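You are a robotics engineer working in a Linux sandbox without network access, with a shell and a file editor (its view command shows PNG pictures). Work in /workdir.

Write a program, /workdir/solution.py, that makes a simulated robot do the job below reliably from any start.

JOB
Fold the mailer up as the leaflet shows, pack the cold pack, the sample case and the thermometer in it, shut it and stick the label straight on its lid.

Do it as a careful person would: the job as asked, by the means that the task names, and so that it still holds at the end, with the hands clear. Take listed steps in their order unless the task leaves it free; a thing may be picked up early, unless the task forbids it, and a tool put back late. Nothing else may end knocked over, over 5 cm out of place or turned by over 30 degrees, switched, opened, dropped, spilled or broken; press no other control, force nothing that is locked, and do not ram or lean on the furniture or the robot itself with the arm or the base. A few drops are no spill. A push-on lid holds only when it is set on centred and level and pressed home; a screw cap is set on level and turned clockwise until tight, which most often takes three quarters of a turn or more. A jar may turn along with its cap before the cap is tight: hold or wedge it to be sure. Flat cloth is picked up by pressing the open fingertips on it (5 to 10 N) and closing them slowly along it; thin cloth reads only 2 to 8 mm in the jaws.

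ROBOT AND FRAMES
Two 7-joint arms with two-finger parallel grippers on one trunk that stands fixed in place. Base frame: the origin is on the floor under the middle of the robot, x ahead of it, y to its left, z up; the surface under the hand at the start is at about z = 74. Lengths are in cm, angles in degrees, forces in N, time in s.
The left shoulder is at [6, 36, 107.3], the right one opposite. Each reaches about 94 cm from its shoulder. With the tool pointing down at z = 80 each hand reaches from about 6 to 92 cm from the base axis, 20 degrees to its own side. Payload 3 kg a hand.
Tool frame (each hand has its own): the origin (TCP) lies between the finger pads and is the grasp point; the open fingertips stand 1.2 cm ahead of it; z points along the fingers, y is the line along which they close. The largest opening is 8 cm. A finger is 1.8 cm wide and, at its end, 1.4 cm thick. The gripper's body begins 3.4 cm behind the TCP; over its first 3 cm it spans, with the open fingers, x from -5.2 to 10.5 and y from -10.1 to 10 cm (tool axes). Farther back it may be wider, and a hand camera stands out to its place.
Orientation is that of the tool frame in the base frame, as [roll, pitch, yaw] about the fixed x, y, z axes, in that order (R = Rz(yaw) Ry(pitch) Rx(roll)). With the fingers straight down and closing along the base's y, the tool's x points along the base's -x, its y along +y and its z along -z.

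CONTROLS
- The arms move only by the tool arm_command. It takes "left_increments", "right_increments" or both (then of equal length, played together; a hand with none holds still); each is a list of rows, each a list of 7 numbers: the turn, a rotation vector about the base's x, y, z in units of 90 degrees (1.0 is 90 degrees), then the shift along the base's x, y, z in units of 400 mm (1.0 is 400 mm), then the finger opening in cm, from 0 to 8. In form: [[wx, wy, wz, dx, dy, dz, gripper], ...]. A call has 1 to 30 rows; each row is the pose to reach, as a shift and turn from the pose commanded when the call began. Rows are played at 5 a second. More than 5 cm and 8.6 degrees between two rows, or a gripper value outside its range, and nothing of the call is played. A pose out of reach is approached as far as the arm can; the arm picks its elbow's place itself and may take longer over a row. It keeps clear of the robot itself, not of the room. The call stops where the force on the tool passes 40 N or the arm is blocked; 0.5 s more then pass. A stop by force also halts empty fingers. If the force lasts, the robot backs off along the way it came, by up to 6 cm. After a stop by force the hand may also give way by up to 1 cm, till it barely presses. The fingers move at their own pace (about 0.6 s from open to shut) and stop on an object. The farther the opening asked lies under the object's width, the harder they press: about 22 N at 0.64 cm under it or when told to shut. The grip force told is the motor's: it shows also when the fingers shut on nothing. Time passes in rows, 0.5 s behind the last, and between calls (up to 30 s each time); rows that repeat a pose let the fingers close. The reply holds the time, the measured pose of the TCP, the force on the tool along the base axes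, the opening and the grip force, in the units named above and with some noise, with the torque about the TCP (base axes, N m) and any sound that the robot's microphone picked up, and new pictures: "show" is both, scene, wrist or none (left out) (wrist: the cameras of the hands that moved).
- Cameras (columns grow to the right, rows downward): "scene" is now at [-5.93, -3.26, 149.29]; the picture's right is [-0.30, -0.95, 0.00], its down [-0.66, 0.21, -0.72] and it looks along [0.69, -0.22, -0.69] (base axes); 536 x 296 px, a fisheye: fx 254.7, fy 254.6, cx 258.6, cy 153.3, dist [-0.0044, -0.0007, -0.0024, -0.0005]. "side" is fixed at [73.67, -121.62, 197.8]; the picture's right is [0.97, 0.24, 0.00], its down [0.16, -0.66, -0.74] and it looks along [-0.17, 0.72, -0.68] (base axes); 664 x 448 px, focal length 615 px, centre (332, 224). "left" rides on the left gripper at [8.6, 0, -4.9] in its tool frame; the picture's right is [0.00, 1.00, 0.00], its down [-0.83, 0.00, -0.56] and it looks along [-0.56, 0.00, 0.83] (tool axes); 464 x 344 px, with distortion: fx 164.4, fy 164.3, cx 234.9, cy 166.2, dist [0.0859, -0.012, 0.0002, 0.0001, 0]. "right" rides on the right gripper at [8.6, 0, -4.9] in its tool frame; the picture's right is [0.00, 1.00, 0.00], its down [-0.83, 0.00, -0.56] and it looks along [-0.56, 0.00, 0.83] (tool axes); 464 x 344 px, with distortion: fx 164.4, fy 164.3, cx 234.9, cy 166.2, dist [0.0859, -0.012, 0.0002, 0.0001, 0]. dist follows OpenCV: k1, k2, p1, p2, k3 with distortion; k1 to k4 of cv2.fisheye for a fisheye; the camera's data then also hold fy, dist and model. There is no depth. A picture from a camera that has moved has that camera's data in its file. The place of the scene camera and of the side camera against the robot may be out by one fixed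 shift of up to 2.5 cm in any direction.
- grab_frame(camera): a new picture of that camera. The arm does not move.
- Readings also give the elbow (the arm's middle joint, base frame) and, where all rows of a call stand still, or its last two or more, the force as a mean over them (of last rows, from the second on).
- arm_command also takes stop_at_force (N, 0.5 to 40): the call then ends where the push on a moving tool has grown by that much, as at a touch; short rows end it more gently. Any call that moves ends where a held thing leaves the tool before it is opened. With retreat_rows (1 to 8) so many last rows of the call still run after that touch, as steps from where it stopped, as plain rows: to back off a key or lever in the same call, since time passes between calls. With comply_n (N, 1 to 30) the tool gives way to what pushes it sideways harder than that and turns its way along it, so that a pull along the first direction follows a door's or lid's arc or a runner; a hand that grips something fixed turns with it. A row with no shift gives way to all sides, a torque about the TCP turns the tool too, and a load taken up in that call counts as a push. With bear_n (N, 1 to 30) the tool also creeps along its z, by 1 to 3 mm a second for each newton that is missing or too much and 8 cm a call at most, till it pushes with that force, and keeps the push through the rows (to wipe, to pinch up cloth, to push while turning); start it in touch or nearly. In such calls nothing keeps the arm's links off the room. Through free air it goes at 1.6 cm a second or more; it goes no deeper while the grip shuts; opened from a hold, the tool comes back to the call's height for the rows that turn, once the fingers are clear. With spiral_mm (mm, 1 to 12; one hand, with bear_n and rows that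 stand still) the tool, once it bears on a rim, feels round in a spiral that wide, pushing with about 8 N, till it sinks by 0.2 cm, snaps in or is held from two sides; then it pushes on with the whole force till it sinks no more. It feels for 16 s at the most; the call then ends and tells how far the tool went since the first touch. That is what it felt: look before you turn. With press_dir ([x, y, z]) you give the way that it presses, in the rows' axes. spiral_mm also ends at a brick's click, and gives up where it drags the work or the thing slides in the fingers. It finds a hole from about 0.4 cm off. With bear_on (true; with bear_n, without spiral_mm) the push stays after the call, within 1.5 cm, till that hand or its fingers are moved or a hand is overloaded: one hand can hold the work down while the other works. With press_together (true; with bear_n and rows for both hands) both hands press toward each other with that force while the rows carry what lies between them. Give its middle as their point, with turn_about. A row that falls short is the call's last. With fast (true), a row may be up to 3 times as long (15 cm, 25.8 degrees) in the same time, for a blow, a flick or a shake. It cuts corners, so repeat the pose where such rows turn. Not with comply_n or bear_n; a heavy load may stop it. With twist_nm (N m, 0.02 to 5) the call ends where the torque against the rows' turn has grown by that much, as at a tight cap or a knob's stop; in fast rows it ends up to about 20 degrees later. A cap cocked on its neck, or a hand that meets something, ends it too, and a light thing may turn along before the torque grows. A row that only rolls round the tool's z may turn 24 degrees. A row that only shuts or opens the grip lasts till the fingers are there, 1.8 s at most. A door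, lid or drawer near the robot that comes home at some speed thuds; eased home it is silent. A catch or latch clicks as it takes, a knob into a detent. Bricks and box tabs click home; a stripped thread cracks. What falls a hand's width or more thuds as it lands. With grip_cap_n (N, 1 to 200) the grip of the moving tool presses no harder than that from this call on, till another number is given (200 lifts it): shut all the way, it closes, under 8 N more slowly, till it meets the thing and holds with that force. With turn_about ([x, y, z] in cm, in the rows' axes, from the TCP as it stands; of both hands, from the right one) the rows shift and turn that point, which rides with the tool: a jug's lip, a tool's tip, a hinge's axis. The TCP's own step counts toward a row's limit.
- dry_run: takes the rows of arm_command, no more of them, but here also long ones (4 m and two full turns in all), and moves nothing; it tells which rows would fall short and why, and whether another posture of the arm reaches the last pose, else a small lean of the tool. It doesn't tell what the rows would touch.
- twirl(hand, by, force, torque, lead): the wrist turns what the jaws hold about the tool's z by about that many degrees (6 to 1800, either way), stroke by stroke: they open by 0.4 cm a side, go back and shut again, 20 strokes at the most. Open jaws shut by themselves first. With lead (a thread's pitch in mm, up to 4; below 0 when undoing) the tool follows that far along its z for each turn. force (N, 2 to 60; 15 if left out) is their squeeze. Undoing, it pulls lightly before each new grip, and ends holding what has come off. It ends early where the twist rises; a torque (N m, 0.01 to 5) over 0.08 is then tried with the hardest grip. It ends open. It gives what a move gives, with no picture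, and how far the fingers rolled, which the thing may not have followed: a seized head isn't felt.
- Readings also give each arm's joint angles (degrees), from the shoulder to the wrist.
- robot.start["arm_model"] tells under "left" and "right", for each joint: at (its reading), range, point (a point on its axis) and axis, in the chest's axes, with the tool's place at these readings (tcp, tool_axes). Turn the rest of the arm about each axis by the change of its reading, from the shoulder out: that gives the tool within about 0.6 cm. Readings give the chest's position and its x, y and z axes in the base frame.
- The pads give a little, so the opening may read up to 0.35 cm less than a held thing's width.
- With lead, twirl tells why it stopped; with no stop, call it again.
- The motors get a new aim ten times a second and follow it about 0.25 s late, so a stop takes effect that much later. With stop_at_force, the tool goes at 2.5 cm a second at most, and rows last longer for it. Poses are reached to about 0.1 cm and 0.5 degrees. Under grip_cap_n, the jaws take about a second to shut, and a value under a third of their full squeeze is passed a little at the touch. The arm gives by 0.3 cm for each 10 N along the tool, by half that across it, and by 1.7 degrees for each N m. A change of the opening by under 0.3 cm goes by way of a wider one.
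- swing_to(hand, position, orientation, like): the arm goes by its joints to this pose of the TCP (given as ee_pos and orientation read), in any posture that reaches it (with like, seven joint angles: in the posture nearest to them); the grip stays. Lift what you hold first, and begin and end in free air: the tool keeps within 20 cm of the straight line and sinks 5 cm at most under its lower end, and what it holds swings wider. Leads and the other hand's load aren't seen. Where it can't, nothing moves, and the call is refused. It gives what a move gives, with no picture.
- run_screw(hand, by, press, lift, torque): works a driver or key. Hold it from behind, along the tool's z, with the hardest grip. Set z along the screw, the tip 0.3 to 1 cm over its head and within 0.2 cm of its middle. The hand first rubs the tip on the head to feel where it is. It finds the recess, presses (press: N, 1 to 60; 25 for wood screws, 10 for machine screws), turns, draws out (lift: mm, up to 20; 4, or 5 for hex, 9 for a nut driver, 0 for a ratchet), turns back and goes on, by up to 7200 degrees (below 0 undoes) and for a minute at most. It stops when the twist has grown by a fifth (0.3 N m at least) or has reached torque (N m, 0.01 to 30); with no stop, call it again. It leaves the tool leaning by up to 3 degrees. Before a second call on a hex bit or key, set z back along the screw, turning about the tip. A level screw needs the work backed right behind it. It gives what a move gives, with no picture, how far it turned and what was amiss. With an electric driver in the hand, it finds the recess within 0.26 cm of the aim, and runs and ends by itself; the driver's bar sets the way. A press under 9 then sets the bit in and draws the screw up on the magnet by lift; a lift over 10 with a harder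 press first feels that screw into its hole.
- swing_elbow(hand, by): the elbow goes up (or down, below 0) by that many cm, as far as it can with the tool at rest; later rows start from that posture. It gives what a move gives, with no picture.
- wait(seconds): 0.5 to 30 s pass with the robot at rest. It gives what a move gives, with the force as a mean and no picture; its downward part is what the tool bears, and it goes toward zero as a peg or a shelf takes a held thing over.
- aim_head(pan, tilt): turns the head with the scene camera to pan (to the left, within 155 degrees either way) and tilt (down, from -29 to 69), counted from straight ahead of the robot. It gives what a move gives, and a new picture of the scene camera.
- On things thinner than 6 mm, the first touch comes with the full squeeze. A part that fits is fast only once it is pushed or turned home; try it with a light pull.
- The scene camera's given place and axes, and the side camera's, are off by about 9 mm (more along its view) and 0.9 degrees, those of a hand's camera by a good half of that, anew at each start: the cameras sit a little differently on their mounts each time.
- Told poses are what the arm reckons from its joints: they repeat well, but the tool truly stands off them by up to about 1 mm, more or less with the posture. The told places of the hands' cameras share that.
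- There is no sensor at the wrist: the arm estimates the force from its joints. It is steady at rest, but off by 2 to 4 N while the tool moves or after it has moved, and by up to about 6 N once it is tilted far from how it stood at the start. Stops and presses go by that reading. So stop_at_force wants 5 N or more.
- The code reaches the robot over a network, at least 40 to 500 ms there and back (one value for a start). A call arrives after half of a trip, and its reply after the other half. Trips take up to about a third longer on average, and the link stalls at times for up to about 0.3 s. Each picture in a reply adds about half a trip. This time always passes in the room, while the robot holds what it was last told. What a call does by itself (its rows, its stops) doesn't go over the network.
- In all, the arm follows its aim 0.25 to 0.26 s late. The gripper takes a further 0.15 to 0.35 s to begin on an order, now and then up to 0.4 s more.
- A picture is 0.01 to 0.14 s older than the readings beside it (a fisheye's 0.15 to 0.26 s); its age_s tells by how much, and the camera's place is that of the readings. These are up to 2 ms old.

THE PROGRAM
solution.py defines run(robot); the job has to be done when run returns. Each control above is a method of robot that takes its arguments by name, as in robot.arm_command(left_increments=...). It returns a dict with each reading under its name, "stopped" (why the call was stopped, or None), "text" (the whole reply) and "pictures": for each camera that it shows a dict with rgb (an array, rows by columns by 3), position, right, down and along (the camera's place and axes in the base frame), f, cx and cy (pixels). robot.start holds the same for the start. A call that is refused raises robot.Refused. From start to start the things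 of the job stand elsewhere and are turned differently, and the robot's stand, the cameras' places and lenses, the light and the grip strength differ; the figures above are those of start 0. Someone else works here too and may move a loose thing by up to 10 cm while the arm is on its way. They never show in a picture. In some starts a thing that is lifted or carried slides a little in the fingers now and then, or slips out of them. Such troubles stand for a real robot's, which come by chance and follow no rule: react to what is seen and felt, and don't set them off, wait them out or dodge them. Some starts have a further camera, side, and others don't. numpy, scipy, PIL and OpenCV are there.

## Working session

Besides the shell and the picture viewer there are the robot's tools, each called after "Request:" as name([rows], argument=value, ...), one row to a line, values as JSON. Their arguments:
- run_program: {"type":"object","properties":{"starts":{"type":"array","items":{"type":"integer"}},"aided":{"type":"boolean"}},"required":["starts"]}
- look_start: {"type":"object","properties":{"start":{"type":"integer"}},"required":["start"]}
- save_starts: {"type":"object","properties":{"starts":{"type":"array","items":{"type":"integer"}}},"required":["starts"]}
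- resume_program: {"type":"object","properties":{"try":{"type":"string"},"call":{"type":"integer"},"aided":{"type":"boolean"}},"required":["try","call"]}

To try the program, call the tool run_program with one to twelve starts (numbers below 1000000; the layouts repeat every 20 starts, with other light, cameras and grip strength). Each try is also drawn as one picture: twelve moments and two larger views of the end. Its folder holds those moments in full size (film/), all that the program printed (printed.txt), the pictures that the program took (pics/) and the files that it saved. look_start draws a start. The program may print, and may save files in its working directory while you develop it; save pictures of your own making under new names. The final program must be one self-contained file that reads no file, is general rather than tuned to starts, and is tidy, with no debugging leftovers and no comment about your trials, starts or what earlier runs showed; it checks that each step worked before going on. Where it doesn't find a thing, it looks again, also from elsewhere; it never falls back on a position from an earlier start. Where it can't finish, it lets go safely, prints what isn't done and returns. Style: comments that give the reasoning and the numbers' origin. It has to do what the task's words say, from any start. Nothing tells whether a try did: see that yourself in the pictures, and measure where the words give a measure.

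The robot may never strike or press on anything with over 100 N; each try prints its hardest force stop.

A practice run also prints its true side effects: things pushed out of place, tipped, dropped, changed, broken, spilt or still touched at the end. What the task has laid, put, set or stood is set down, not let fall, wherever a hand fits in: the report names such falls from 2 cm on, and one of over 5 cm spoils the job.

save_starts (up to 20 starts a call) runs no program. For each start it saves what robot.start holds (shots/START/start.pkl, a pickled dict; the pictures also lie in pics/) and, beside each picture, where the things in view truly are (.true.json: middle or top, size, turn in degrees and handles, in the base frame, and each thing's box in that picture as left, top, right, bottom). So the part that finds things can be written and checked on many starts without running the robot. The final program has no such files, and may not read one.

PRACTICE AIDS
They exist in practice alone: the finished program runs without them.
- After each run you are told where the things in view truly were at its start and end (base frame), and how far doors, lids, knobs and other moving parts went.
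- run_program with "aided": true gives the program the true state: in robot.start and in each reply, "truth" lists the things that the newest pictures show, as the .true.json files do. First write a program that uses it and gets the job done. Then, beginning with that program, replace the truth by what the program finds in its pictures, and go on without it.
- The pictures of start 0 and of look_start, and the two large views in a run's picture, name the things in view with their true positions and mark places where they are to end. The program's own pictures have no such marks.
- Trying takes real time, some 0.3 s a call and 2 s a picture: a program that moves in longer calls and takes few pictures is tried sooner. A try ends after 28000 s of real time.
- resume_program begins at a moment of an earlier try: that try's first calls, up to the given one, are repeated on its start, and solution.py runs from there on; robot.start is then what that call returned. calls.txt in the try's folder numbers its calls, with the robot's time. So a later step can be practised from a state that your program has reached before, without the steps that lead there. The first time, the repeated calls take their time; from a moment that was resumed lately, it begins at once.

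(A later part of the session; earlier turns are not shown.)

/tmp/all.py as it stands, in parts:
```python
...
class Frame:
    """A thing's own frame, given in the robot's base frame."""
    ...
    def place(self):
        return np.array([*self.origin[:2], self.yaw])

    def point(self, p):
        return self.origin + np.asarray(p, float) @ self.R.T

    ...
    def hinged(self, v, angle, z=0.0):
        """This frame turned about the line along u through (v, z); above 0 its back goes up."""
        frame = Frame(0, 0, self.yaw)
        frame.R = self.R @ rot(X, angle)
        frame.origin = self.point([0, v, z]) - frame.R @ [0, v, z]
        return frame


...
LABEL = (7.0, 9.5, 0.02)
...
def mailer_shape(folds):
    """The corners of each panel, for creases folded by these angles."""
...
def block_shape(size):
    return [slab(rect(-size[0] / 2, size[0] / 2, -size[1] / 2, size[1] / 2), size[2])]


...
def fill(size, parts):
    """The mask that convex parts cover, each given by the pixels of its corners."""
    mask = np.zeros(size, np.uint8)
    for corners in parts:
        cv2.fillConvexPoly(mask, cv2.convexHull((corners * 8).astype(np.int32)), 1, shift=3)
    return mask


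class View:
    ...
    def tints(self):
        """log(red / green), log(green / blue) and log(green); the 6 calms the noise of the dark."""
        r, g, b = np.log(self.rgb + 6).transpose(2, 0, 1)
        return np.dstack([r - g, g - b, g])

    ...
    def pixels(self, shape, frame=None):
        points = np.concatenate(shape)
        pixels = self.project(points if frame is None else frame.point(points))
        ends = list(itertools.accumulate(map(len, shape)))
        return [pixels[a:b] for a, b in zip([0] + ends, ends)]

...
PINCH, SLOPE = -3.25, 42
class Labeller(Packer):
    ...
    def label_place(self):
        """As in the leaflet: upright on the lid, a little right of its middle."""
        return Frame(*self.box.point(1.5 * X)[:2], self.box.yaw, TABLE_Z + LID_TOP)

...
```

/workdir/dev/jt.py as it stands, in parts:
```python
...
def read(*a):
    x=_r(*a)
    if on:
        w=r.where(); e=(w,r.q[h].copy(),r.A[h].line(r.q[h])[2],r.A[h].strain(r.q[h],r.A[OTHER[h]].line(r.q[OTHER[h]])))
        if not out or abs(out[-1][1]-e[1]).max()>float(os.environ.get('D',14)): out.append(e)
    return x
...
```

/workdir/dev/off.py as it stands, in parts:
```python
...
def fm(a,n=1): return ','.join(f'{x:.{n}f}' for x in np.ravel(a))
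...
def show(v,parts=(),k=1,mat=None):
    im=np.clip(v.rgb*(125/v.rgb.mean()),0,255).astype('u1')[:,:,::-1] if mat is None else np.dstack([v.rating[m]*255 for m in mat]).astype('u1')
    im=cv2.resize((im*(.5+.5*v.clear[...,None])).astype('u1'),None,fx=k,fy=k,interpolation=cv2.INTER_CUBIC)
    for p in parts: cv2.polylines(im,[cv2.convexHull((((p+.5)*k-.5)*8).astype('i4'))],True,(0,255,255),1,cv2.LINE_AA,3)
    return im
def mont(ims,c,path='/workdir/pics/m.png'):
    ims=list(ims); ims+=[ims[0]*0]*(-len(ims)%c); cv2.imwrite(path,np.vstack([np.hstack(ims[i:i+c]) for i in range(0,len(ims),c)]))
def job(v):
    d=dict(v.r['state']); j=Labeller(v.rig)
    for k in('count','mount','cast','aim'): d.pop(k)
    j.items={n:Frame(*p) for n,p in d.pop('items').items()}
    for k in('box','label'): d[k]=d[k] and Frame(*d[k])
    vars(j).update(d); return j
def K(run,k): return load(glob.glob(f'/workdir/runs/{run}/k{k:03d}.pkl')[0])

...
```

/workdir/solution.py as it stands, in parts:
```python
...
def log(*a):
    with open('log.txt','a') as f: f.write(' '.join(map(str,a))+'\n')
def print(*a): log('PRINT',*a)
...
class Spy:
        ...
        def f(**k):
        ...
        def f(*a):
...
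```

View /workdir/runs/080_start41/film.png

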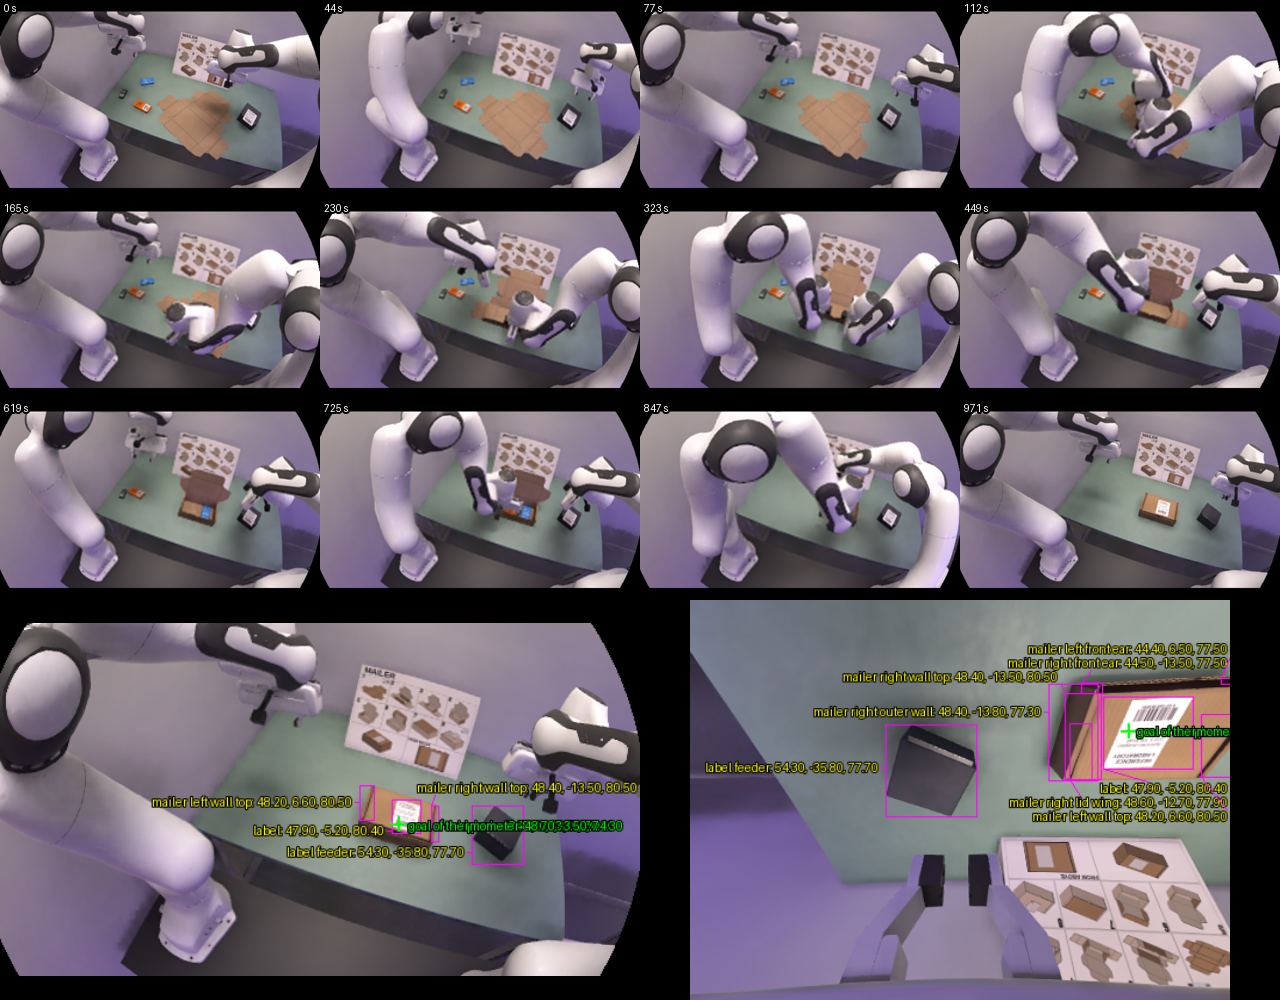

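```bash
cd /workdir; cp -r src src_080; cat > dev/v.py <<'E'
from off import *
import re
for s in (40,41,42,43,45,47,48,51):
    L=[l for l in open(f'/workdir/runs/080_start{s}/trace.txt') if 'seat_tabs' in l]
    clicks=[int(m) for m in re.findall(r'TEXT (\d+).*click',open(f'/workdir/runs/080_start{s}/log.txt').read())]
    out=[];last=0
    for l in L:
        w=l.split(); n=int(w[0]); line=int(w[2].split(':')[1])
        if n>last+1 or not out:
            zl,zr=float(w[3].split(',')[2]),float(w[7].split(',')[2]); h=3 if abs(float(w[5][1:])-2.3)<abs(float(w[9][1:])-2.3) else 7
            out.append(f'\n{s} {w[h][0]} {n}:')
        last=n
        z=float(w[h].split(',')[2])-75.2; f=w[h+1][1:].split(',')
        if line==1429 or line==1434: out.append(w[h+2][1:])
        if line>=1443: out.append(f"{'|' if line==1443 else ''}{z:.2f}/{f[2]}/{w[h+2][1:]}")
        if n in clicks: out.append('CLICK')
    print(*out,end='')
E
cd dev; sed -n '1425,1448p' ../runs/080_start40/solution.py | cut -c1-70 | cat -n | sed -n '1,24p' | awk '{ $1=$1+1424; print }' | grep -E 'rig\.(move|squeeze|grip)'; python3 v.py
```

```text
1425 rig.move(hand, box.pose([9.3 * s, 0, z], axes(-90), 2.3), rest
1428 rig.move(hand, box.pose([9.5 * s, 0, z], axes(-90)), rest=3)
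1433 rig.move(hand, box.pose([(10.45 - rig.opening(hand
1440 rig.grip(hand, 1.3)
1441 rig.move(hand, box.pose([9.95 * s, 0, 2.4], axes(-90),
1442 rig.squeeze(hand, squeeze)
1446 rig.move(hand, box.pose([9.95 * s, 0, height],

40 l 282: 2.18/11/0.93 2.11/15/0.96 2.08/20/0.96 CLICK 
40 r 381: 2.18/12/0.96 CLICK
41 l 245: 2.17/15/0.94 2.13/19/0.94 2.06/26/0.94 CLICK 
41 r 318: 2.08/8/0.94 CLICK
42 l 261: 2.18/13/1.25 2.17/21/1.25 2.16/26/1.25 2.16/31/1.25 2.17/13/0.92 2.09/20/0.95 2.04/23/0.95 CLICK 
42 r 339: CLICK
43 l 353: 2.20/13/1.31 2.18/21/1.31 2.18/27/1.32 2.18/32/1.32 2.21/13/1.24 2.20/20/1.25 2.20/25/1.25 2.19/28/1.25 2.39/16/0.92 2.12/20/0.93 2.09/22/0.93 CLICK 
43 r 444: 2.24/12/1.42 2.22/19/1.42 2.21/24/1.42 2.20/28/1.42 2.22/10/1.41 2.20/16/1.41 2.20/22/1.41 2.20/26/1.41 2.20/31/1.42 2.26/10/1.3 2.24/18/1.3 2.23/21/1.3 2.23/29/1.31 
43 r 522: 2.28/14/0.93 CLICK
45 l 302: 2.21/14/1.27 2.19/21/1.27 2.19/26/1.27 2.18/32/1.27 2.18/12/0.92 2.14/17/0.94 2.10/22/0.94 2.09/28/0.94 CLICK 
45 r 394: CLICK
47 l 284: 2.17/12/1.32 2.16/19/1.32 2.16/26/1.32 2.16/31/1.32 2.19/13/1.39 2.18/20/1.39 2.17/26/1.39 2.17/31/1.39 2.18/13/1.27 2.17/21/1.27 2.17/26/1.27 2.16/31/1.27 
47 l 412: 2.18/13/1.22 2.16/21/1.22 2.16/27/1.22 2.16/32/1.22
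48 l 332: 2.28/17/0.91 2.08/16/0.91 2.06/22/0.91 2.01/27/0.95 CLICK 
48 r 417: 2.08/9/0.95 CLICK
51 l 246: 2.22/13/1.32 2.21/20/1.32 2.20/24/1.32 2.20/29/1.32 2.23/11/1.25 2.21/19/1.25 2.20/22/1.25 2.20/29/1.25 2.25/12/0.99 2.24/20/0.99 2.23/24/0.99 2.22/28/0.99 
51 l 394: 2.22/13/1.25 2.20/20/1.25 2.20/24/1.25 2.20/29/1.25 2.19/12/0.92 2.12/16/0.96 2.09/23/0.96 CLICK 
51 r 475: 2.17/11/1.52 2.15/17/1.52 2.13/20/1.52 2.13/26/1.52 2.13/31/1.52 2.16/10/1.49 2.14/16/1.49 2.13/20/1.49 2.12/25/1.49 2.12/31/1.49 2.18/11/1.29 2.16/19/1.29 2.15/23/1.29 2.15/27/1.29 2.15/32/1.29 
51 r 547: 2.29/14/0.92 CLICK
```

```bash
cd /workdir/dev; sed -i 's/line==1429 or line==1434/line==1428 or line==1433/; s/if line>=1443: .*/if line in(1440,1441,1442): out.append("|"*(line==1440)+w[h+2][1:])/' v.py; python3 v.py; echo; cd ..; sed -n '1334,1338p' runs/080_start41/solution.py; grep -E '^13[3-8] ' runs/080_start41/trace.txt | cut -c1-170;  grep -A14 '== 17' runs/080_start45/log.txt | cut -c1-130 | head -48; grep -A14 '== 17' runs/080_start51/log.txt | grep -E 'fit|insp|k[0-9]+l' | cut -c1-100
```

```text
40 l 282: 1.66 |1.38 1.34 0.93 CLICK 
40 r 381: 1.79 |1.31 1.31 0.93 CLICK
41 l 245: 1.71 |1.33 1.36 0.94 CLICK 
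41 r 318: 1.78 |1.29 1.29 0.94 CLICK
42 l 261: 1.76 |1.43 1.36 1.23 |1.5 1.28 0.92 CLICK 
42 r 339: 1.91 |1.34 CLICK 1.32 0.92
43 l 353: 1.84 |1.33 1.34 1.29 |1.32 2.12 1.23 |1.34 1.34 0.92 CLICK 
43 r 444: 1.94 |1.46 1.43 1.41 |1.41 1.41 1.4 |1.4 1.4 1.31 
43 r 522: 0.91 |1.32 1.32 0.93 CLICK
45 l 302: 1.86 |1.41 1.33 1.26 |1.29 1.29 0.92 CLICK 
45 r 394: 1.81 |1.32 1.32 0.94 CLICK
47 l 284: 1.74 |1.22 1.37 1.32 |1.46 1.39 1.37 |1.37 1.37 1.29 
47 l 412: 0.91 |1.37 1.36 1.2 |1.62 0.98
48 l 332: 0.99 |1.18 1.29 0.91 CLICK 
48 r 417: 1.6 |1.29 1.29 0.95 CLICK
51 l 246: 1.82 |1.45 1.35 1.29 |1.35 1.35 1.25 |1.49 1.29 0.99 
51 l 394: 0.92 |1.45 1.39 1.25 |1.39 1.39 0.92 CLICK 
51 r 475: 1.91 |1.45 1.45 1.45 |1.49 1.49 1.49 |1.49 1.49 1.35 
51 r 547: 1.25 |1.32 1.32 0.92 CLICK
                               np.interp(a, [0, 30, 80, 137], [82, 60, 10, -22])) for a in np.linspace(*angles)]
        rig.press('left', box.pose([-6.5, 18.5, low_corner(leaning) + 0.7], leaning), 11)
        rig.move('right', *stand(0, 102, 21))   # past upright, the floor's foot no longer slides away
        rig.move('left', box.pose([-7.5, 19.5, 4], leaning), box.pose([-28, 21, 15], axes(180, 180, 10)))
        rig.move('right', *stand(102, 138, 8))
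133 fold_back_wall:1336 l:60.71,5.19,75.86 f4,2,6 o0.0 q36,108,-2,28,-72 r:47.84,-2.43,91.80 f-5,-0,3 o0.28 q16,127,-4,45,-49
134 fold_back_wall:1336 l:60.72,5.19,75.85 f4,2,6 o0.0 q39,108,-8,29,-67 r:47.85,-2.43,91.79 f-4,1,2 o0.28 q16,127,-4,45,-49
135 fold_back_wall:1336 l:60.72,5.19,75.88 f4,2,6 o0.0 q39,108,-8,29,-67 r:51.76,-2.39,91.58 f-6,0,4 o0.28 q16,115,-1,55,-54
136 fold_back_wall:1337 l:61.65,6.01,78.98 f1,1,-1 o0.0 q41,108,-7,33,-68 r:51.87,-2.45,91.58 f-2,-0,3 o0.28 q16,115,-1,55,-54
137 fold_back_wall:1337 l:61.65,6.01,79.03 f1,0,-1 o0.0 q37,108,0,33,-72 r:51.88,-2.46,91.58 f-2,1,4 o0.28 q16,115,-1,55,-54
138 fold_back_wall:1337 l:62.09,12.78,82.78 f1,1,0 o0.0 q37,115,-1,35,-74 r:51.88,-2.46,91.59 f-3,-2,5 o0.28 q16,115,-1,55,-54
== 17 lay the label on call 573 t=1081
  k87l 1.00 48,-2,-89 err -0.1,0.0,-0.2
  k88 paper 0.97 61,-25,-81 err -0.2,0.0,0.3
  fit 0.0,0.6,-0.2,6.7 0.51
  k89l 0.96 48,-2,-89 err 0.2,-0.1,0.1 F=85/84 B=87/89 L=85/92 T=87/87
  fit -0.8,-0.2,-32.3,10.3 0.31
  k90l 0.93 48,-2,-88 err 0.1,-0.0,0.6
  fit -0.1,0.6,-2.2,6.3 0.56
  k91l 0.96 48,-2,-89 err 0.2,-0.1,-0.4
FAIL Failed('the label is not in sight in the fingers') lay_label:1820 ins:1990 inspect:1798
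  truth BW=89 FW=84 LBE=90 LFE=90 LIW=99 LLW=89 LOW=90 LWT=80 L=92 RBE=90 RFE=90 RIW=98 RLW=89 ROW=90 RWT=81 TF=87 [47.8, -2.4, 74
PRINT Could not lay the label on: the label is not in sight in the fingers.
== 17 lay the label on call 601 t=1134
  fit 0.1,0.6,-0.3,6.7 0.49
  k92l 0.97 48,-3,-89 err 0.2,-0.2,0.0
  fit -1.1,-0.1,-34.8,10.2 0.26
  k93l 0.93 48,-2,-89 err 0.1,0.0,0.4
  fit -0.0,0.6,-2.4,6.3 0.56
  k94l 0.95 48,-3,-89 err 0.2,-0.1,-0.3
FAIL Failed('the label is not in sight in the fingers') lay_label:1820 ins:1990 inspect:1798
  truth BW=89 FW=84 LBE=90 LFE=90 LIW=99 LLW=89 LOW=90 LWT=80 L=92 RBE=90 RFE=90 RIW=98 RLW=89 ROW=90 RWT=81 TF=87 [47.8, -2.4, 74
PRINT Could not lay the label on: the label is not in sight in the fingers.
== 17 lay the label on call 625 t=1167
  fit 0.1,0.7,-0.8,6.7 0.6
  k95l 0.96 48,-2,-89 err 0.2,-0.1,-0.0
  fit -0.9,-0.1,-33.8,10.3 0.34
  k96l 0.93 48,-2,-89 err 0.1,0.0,0.1
  fit -0.0,0.6,-2.0,6.0 0.62
  k97l 0.98 48,-2,-89 err 0.2,-0.1,-0.2
  inspect -0.0,0.6,-2.0 [49.6, -4.1, 87.6] -90.0 hold 0.0,0.0,-45.0
== 18 press the label on call 643 t=1205
  k98l 1.00 48,-2,-89 err -0.1,0.0,-0.2 L=97/92
  k99 paper 1.00 48,-4,-88 err 0.0,-0.0,-0.2
  k100l 1.00 48,-2,-89 err -0.1,0.0,-0.2 L=97/93
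  k101 paper 1.00 48,-4,-88 err -0.1,-0.1,-0.0
== 19 take the hands away call 677 t=1262
  k101l 1.00 48,-3,-90 err 0.1,0.1,0.3
  fit 0.1,0.4,0.1,7.9 0.5
  k103l 0.95 48,-3,-89 err 0.4,0.1,0.6 F=85/84 B=87/88 L=85/92 T=87/87
  fit -1.0,0.0,-30.0,10.0 0
  k104l 0.91 48,-3,-89 err 0.5,0.2,0.9
  fit 0.1,0.5,-0.1,7.2 0.47
  k105l 0.96 48,-3,-90 err 0.4,-0.0,0.1
FAIL Failed('the label is not in sight in the fingers') lay_label:1820 ins:1990 inspect:1798
  fit 0.2,0.5,0.1,7.3 0.5
  k106l 0.97 48,-3,-90 err 0.4,0.0,0.3
  fit -0.9,-0.0,-25.2,10.2 0.14
  k107l 0.95 48,-3,-89 err 0.5,0.4,0.7
  fit 0.1,0.5,-0.2,6.8 0.53
  k108l 0.98 48,-3,-90 err 0.4,0.2,0.3
FAIL Failed('the label is not in sight in the fingers') lay_label:1820 ins:1990 inspect:1798
  fit 0.3,0.5,0.2,7.8 0.47
  k109l 0.98 48,-3,-89 err 0.4,0.2,0.7
  fit 0.0,0.0,-10.0,10.0 0
  k110l 0.96 48,-3,-89 err 0.5,0.4,1.1
  fit 0.2,0.5,-1.4,6.7 0.56
  k111l 0.98 48,-3,-90 err 0.5,0.2,0.4
FAIL Failed('the label is not in sight in the fingers') lay_label:1820 ins:1990 inspect:1798
```

```bash
cd /workdir/dev; sed -i 's/line==1428 or line==1433/line in(1428,1435,1437)/; s/if line in(1440,1441,1442).*/pass/' v.py; python3 v.py; cp v.py locks.py; cat > v.py <<'E'
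from off import *
mont([show(K(r,k),k=3)[250:800,400:1050] for r,k in (('080_start51',103),('080_start51',104),('080_start51',105),('080_start45',89))],2)
E
python3 v.py; echo; grep -hE '^  (fit|inspect)' ../runs/080_start4[0-38]/log.txt; cat ../src/p2_vision.py
```

```text
40 l 282: 1.66 1.02 1.02 0.99 0.9 CLICK 
40 r 381: 1.79 1.06 1.02 0.93 0.9 CLICK
41 l 245: 1.71 1.01 0.98 0.94 0.91 CLICK 
41 r 318: 1.78 0.94 1.01 0.94 0.91 CLICK
42 l 261: 1.76 1.1 1.08 1.01 0.9 CLICK 
42 r 339: 1.91 1.34 1.06 0.97 0.92 CLICK
43 l 353: 1.84 1.16 1.13 1.12 0.96 CLICK 
43 r 444: 1.94 1.42 1.12 1.02 0.98 
43 r 522: 0.91 0.93 1.04 0.96 0.91 CLICK
45 l 302: 1.86 1.25 1.15 1.13 0.97 CLICK 
45 r 394: 1.81 1.11 1.06 0.97 0.92 CLICK
47 l 284: 1.74 1.22 1.13 1.12 0.95 
47 l 412: 0.91 0.9 0.9 0.9 0.9
48 l 332: 0.99 0.91 0.91 0.91 0.91 CLICK 
48 r 417: 1.6 1.03 1.06 0.99 0.91 CLICK
51 l 246: 1.82 1.29 1.19 1.16 1.09 
51 l 394: 0.92 0.92 0.92 0.92 0.92 CLICK 
51 r 475: 1.91 1.45 1.12 1.02 0.96 
51 r 547: 1.25 0.96 1.06 0.96 0.92 CLICK
  fit -0.1,1.0,0.5,8.2 0.97
  inspect -0.1,1.0,0.5 [49.7, -4.6, 87.4] -89.0 hold 0.0,0.0,-62.0
  fit 0.1,0.6,-0.6,6.6 1.0
  inspect 0.1,0.6,-0.6 [49.7, -5.2, 87.6] -90.0 hold 0.0,0.0,-45.0
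  fit 0.2,0.8,0.2,6.0 1.0
  inspect 0.2,0.8,0.2 [49.4, -4.3, 87.4] -90.0 hold 0.0,0.0,-45.0
  fit 0.2,1.1,0.3,8.3 0.94
  inspect 0.2,1.1,0.3 [49.5, -4.5, 87.4] -90.0 hold 0.0,0.0,-45.0
  fit 0.0,0.9,-0.2,8.3 1.0
  inspect 0.0,0.9,-0.2 [49.6, -4.3, 87.6] -90.0 hold 0.0,0.0,-45.0

# -------------------------------------------------------------------------------------- seeing

CAMERA_AT = np.array([8.6, 0, -4.9])        # a hand camera in tool axes, from the task's text
CAMERA_ALONG = np.array([-0.56, 0, 0.83])


def ramp(x, zero, one):
    return np.clip((x - zero) / (one - zero), 0, 1)


def sample(image, pixels):
    pixels = pixels.astype(np.float32)
    return cv2.remap(image, pixels[..., 0], pixels[..., 1], cv2.INTER_LINEAR)


def fill(size, parts):
    """The mask that convex parts cover, each given by the pixels of its corners."""
    mask = np.zeros(size, np.uint8)
    for corners in parts:
        cv2.fillConvexPoly(mask, cv2.convexHull((corners * 8).astype(np.int32)), 1, shift=3)
    return mask


class View:
    """One hand-camera picture, undistorted, with the robot's own parts masked."""

    def __init__(self, picture, hand, rig):
        self.hand = hand
        self.focal = np.array([picture['f'], picture.get('fy', picture['f'])])
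        self.centre = np.array([picture['cx'], picture['cy']])
        self.told = (np.array([picture[k] for k in ('right', 'down', 'along')]),
                     np.array(picture['position'], float))
        self.set_mount(rig.mount[hand])
        matrix = np.vstack([np.c_[np.diag(self.focal), self.centre], Z])
        rgb = cv2.undistort(np.asarray(picture['rgb'], np.float32), matrix,
                            np.array(picture.get('dist', [0] * 5), float))
        self.rgb = cv2.GaussianBlur(rgb, (0, 0), 0.9)
        self.size = rgb.shape[:2]
        hidden = fill(self.size, self.pixels([p for p in rig.shape() if self.depth(p).min() > 1]))
        hidden |= rgb.max(2) == 0
        hidden[[0, -1]] = hidden[:, [0, -1]] = 1
        self.clear = 1 - cv2.dilate(hidden, np.ones((11, 11))).astype(np.float32)
        self.set_cast(rig.cast[hand])

    def set_mount(self, mount):
        """Corrects the told camera by a shift and a turn in its own axes."""
        R, position = self.told
        self.R = Rotation.from_rotvec(mount[3:], degrees=True).as_matrix() @ R
        self.position = position + mount[:3] @ R

    def tints(self):
        """log(red / green), log(green / blue) and log(green); the 6 calms the noise of the dark."""
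        r, g, b = np.log(self.rgb + 6).transpose(2, 0, 1)
        return np.dstack([r - g, g - b, g])

    def set_cast(self, cast):
        """Rates each pixel (0 to 1) for each material, by its tints against the table top's.

        Measured that way, whatever the light and camera: card (0.33, 0.15), white paper
        (0.17, -0.15), the cold pack (-0.33, -0.47) and the sample case (0.72, 0.7).
        """
        red, warm, light = (self.tints() - cast).astype(np.float32).transpose(2, 0, 1)
        orange = ramp(red, 0.48, 0.58) * ramp(warm, 0.2, 0.35)
        card = ramp(red, 0.1, 0.24) * ramp(red + 0.5 * warm, 0.14, 0.27) * (1 - orange)
        blue = ramp(red, -0.08, -0.2) * ramp(warm, -0.15, -0.3)
        grey = ramp(red, 0.05, 0.12) * ramp(warm, 0.02, -0.05) * (1 - card)
        dark = ramp(light, -0.7, -1.0) * (1 - card) * (1 - orange) * (1 - blue)
        burnt = ramp(self.rgb.min(2), 232, 244) * ramp(light, 0.1, 0.2)   # overexposed white has no tint
        table = ramp(red, 0.12, 0.05) * (1 - blue) * (1 - dark) * (1 - burnt)
        # The items are printed on and shiny, so their outlines are told by what they are not.
        item = cv2.morphologyEx(1 - table, cv2.MORPH_CLOSE, np.ones((3, 3)))
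        item *= 1 - cv2.dilate(cv2.erode(card, np.ones((7, 7))), np.ones((11, 11)))
        plain = item * (1 - blue) * (1 - orange)
        self.rating = {'card': card, 'table': table, 'item': item, 'cold pack': blue + 0.4 * plain - orange,
                       'sample case': orange + 0.4 * plain - blue, 'feeder': ramp(light, -0.3, -0.6),
                       'thermometer': plain * ramp(light, 0.4, -0.3) - blue - orange,
                       'paper': np.maximum(grey * ramp(light, -0.35, -0.05), burnt)}
        self.votes = {name: ((2 * rating - 1) * self.clear)[::2, ::2] for name, rating in self.rating.items()}

    def depth(self, points):
        return (points - self.position) @ self.R[2]

    def project(self, points):
        seen = (points - self.position) @ self.R.T
        return seen[..., :2] / np.maximum(seen[..., 2:], 1) * self.focal + self.centre

    def pixels(self, shape, frame=None):
        points = np.concatenate(shape)
        pixels = self.project(points if frame is None else frame.point(points))
        ends = list(itertools.accumulate(map(len, shape)))
        return [pixels[a:b] for a, b in zip([0] + ends, ends)]

    def cover(self, material, shape, frame):
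        """How many more of the pixels that a shape would cover show the material than do not."""
        votes = self.votes[material]
        return votes[fill(votes.shape, [p / 2 for p in self.pixels(shape, frame)]) > 0].sum()

    def outline(self, parts):
        """Points along the parts' joint outline: (corner, next corner, share of the way), normals."""
        corners = np.concatenate(parts)
        spots, first = [], 0
        for part in parts:
            hull = first + cv2.convexHull(part.astype(np.float32), returnPoints=False).ravel()
            first += len(part)
            for a, b in zip(hull, np.roll(hull, -1)):
                count = min(int(np.linalg.norm(corners[b] - corners[a]) / 3), 300)
                spots += [(a, b, (k + 0.5) / count) for k in range(count)]
        spots = np.reshape(spots, (-1, 3))
        along = corners[spots[:, 1].astype(int)] - corners[spots[:, 0].astype(int)]
        normals = along[:, ::-1] * [1, -1] / np.linalg.norm(along, axis=1, keepdims=True)
        if len(spots):
            across = on_outline(corners, spots)[:, None] + normals[:, None] * np.c_[[-3, 2, 4]]
            keep = ((sample(fill(self.size, parts), across[:, 1:]).max(1) == 0)
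                    & (sample(self.clear, across).min(1) > 0.9))
            spots, normals = spots[keep], normals[keep]
        return spots, normals

    def edges(self, points, normals, material, reach):
        """How far along each normal the material really ends (pixels), and where it does so."""
        steps = np.arange(-reach - 3, reach + 3.1, 0.5)
        across = points[:, None] + normals[:, None] * steps[:, None]
        rating, rgb = sample(self.rating[material], across), sample(self.rgb, across)
        drop = rating[:, :-12] - rating[:, 12:]
        if material == 'item':   # a shadow or the wall beside it rates the same, but has another colour
            contrast = np.linalg.norm(np.log((rgb[:, :-12] + 6) / (rgb[:, 12:] + 6)), axis=2)
            drop = np.maximum(drop, 0.6 * rating[:, :-12] * ramp(contrast, 0.1, 0.4))
        drop = drop * sample(self.clear, across)[:, 6:-6]
        slope = np.linalg.norm(rgb[:, 7:-5] - rgb[:, 5:-7], axis=2)
        steps = steps[6:-6]
        score = np.maximum(drop, 0) ** 2 * slope
        best = np.argmax(np.sqrt(score) * (1 - 0.5 * (steps / reach) ** 2), 1)
        weight = score ** 2 * (np.abs(steps - steps[best, None]) <= 1.5) + 1e-9
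        return weight @ steps / weight.sum(1), drop[np.arange(len(best)), best] > 0.4


def on_outline(corners, spots):
    a, b = corners[spots[:, 0].astype(int)], corners[spots[:, 1].astype(int)]
    return a + spots[:, 2:] * (b - a)


def fit_outline(views, material, draw, guess, spread, reaches=(9, 6, 4, 3)):
    """Adjusts numbers till the outlines that draw() makes of them lie on the pictures' edges.

    spread tells how far each number may be off its guess. Returns the numbers, and the share of
    the outline that lies within 2 pixels of an edge.
    """
    values = guess = np.array(guess, float)
    share = 0
    for reach in reaches:
        matches, total = [], 0
        for k, (view, parts) in enumerate(zip(views, draw(values))):
            spots, normals = view.outline(parts)
            total += len(spots)
            if len(spots):
                points = on_outline(np.concatenate(parts), spots)
                offset, found = view.edges(points, normals, material, reach)
                matches.append((k, spots[found], normals[found],
                                ((points * normals).sum(1) + offset)[found]))
        if sum(len(match[1]) for match in matches) < 8:
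            return guess, 0

        def misses(values):
            corners = [np.concatenate(parts) for parts in draw(values)]
            return np.concatenate([(on_outline(corners[k], spots) * normals).sum(1) - edge
                                   for k, spots, normals, edge in matches])

        def cost(values):   # Cauchy's loss on the edges, since some of them are false ones
            miss, scale = misses(values), reach / 3
            return np.r_[np.sign(miss) * scale * np.sqrt(np.log1p((miss / scale) ** 2)),
                         2 * (values - guess) / spread]
        values = least_squares(cost, values, x_scale=spread, max_nfev=12).x
        share = np.sum(np.abs(misses(values)) < 2) / total
    return values, share


def search(view, material, shape, places, z=TABLE_Z, step=2.0):
    """The (x, y, yaw) at which a shape covers most of its material, starting from some places."""
    def score(place):
        return view.cover(material, shape, Frame(*place, z))

    def climb(place):
        for size in (step, step / 2, step / 4):
            for _ in range(10):
                best = max((place + np.multiply(move, size) for move in
                            itertools.product((0, -1, 1), (0, -1, 1), (0, -4, 4))), key=score)
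                if np.array_equal(best, place):
                    break
                place = best
        return place
    return max(map(climb, sorted(map(np.array, places), key=score)[-3:]), key=score)


def around(place, reach, step, turns):
    shifts = np.arange(-reach, reach + 0.01, step)
    return [place + np.array(move) for move in itertools.product(shifts, shifts, turns)]
```

View /workdir/pics/m.png

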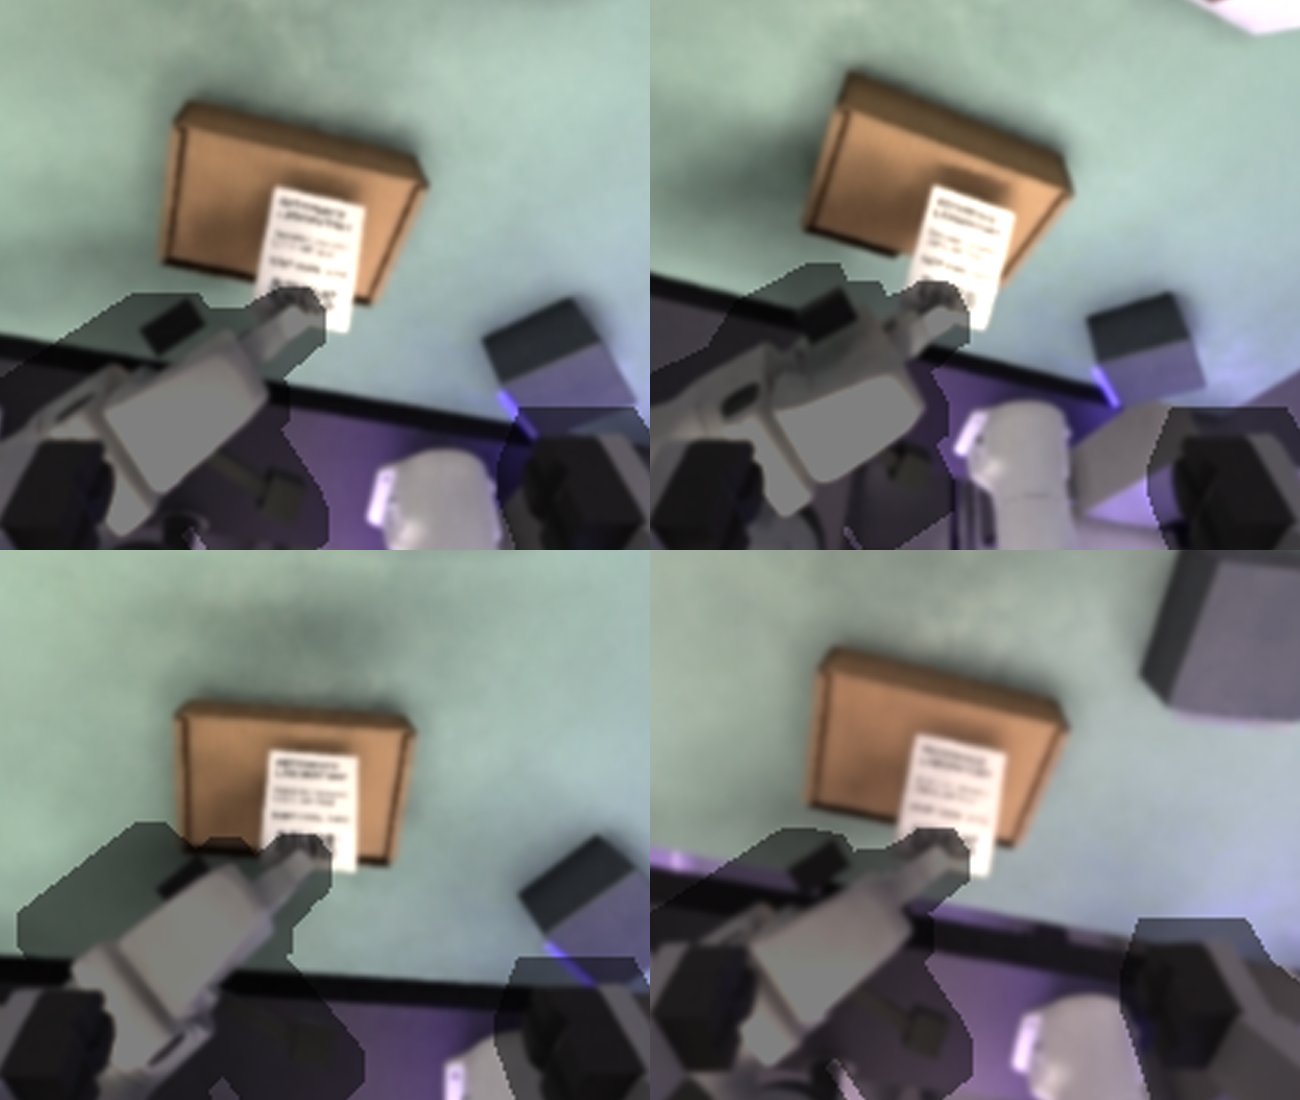

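```bash
cd /workdir/dev; cat > v.py <<'E'
from off import *
import re
for s in (40,41,42,43,45,48,51):
    L=open(f'/workdir/runs/080_start{s}/log.txt').read()
    for k in [int(m) for m in re.findall(r'  fit .*\n  k(\d+)l',L)][:3]:
        v=K(f'080_start{s}',k); j=job(v); place=j.label_place(); hover=Frame(*place.point(2.25*Y)[:2],place.yaw,place.origin[2]+10); held=hover.hinged(PINCH,-SLOPE-7)
        m=fill(v.size,v.pixels([block_shape(LABEL)[0]+[0,.7,0]],held)); inner=(cv2.erode(m,np.ones((5,5)))*v.clear)>0
        lid=(cv2.erode(fill(v.size,v.pixels(mailer_shape(j.folds),j.box)),np.ones((9,9)))*(1-cv2.dilate(m,np.ones((9,9))))*v.clear)>0
        tab=((1-cv2.dilate(fill(v.size,v.pixels(mailer_shape(j.folds),j.box))|m,np.ones((9,9))))*cv2.dilate(m,np.ones((61,61)))*v.clear)>0
        T=v.tints()-v.rig.cast['left']; q=lambda a:' '.join(fm(np.quantile(T[a][:,i],[.1,.5,.9]),2) for i in range(3))
        print(s,k,'L',q(inner),'| C',q(lid),'| T',fm(np.median(T[tab],0),2),fm(np.quantile(T[tab][:,2],.9),2),fm(np.quantile(v.rgb[inner],.8,axis=0),0))
E
python3 v.py
```

```text
40 85 L 0.16,0.17,0.18 -0.05,-0.03,-0.02 0.17,0.39,0.57 | C 0.34,0.37,0.39 0.18,0.21,0.24 -0.65,-0.44,-0.05 | T 0.03,-0.14,0.07 0.17 168,148,133
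41 85 L 0.15,0.16,0.17 -0.06,-0.05,-0.04 0.22,0.37,0.54 | C 0.34,0.37,0.38 0.18,0.20,0.21 -0.63,-0.26,-0.03 | T 0.01,-0.10,0.13 0.22 210,190,181
42 83 L 0.16,0.17,0.17 -0.04,-0.03,-0.02 0.11,0.29,0.44 | C 0.34,0.37,0.38 0.18,0.20,0.22 -0.67,-0.38,-0.14 | T 0.19,-0.26,-0.75 0.09 196,181,172
43 95 L 0.12,0.16,0.17 -0.06,-0.04,-0.03 0.05,0.21,0.40 | C 0.34,0.37,0.39 0.18,0.20,0.23 -0.80,-0.46,-0.17 | T 0.01,-0.07,0.01 0.07 212,190,184
45 89 L 0.15,0.16,0.17 -0.03,-0.02,-0.00 0.17,0.32,0.48 | C 0.34,0.37,0.38 0.21,0.22,0.24 -0.62,-0.30,-0.05 | T 0.02,-0.09,0.08 0.16 228,208,200
45 90 L 0.13,0.15,0.16 -0.01,0.00,0.01 0.21,0.36,0.49 | C 0.31,0.36,0.38 0.21,0.23,0.25 -0.76,-0.48,-0.12 | T 0.02,-0.14,-0.06 0.11 229,214,203
45 91 L 0.15,0.16,0.17 -0.02,-0.01,-0.01 0.17,0.30,0.43 | C 0.35,0.37,0.38 0.20,0.22,0.23 -0.57,-0.28,-0.08 | T 0.01,-0.03,0.01 0.07 218,199,191
48 86 L 0.16,0.17,0.18 -0.06,-0.05,-0.03 0.13,0.29,0.45 | C 0.34,0.37,0.38 0.17,0.19,0.21 -0.70,-0.39,-0.14 | T 0.01,-0.12,0.00 0.10 219,191,177
51 103 L 0.17,0.17,0.18 -0.03,-0.01,-0.00 -0.09,0.12,0.32 | C 0.36,0.38,0.39 0.21,0.23,0.25 -0.90,-0.56,-0.28 | T 0.02,-0.06,-0.13 -0.04 148,141,133
51 104 L 0.17,0.17,0.18 -0.01,-0.00,0.01 0.11,0.29,0.47 | C 0.32,0.38,0.39 0.21,0.24,0.26 -0.84,-0.65,-0.19 | T 0.02,-0.12,-0.15 0.09 175,167,157
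51 105 L 0.17,0.18,0.18 -0.03,-0.02,-0.01 -0.08,0.11,0.27 | C 0.36,0.38,0.39 0.21,0.23,0.25 -0.88,-0.52,-0.25 | T 0.01,-0.02,-0.15 -0.10 141,134,127
```

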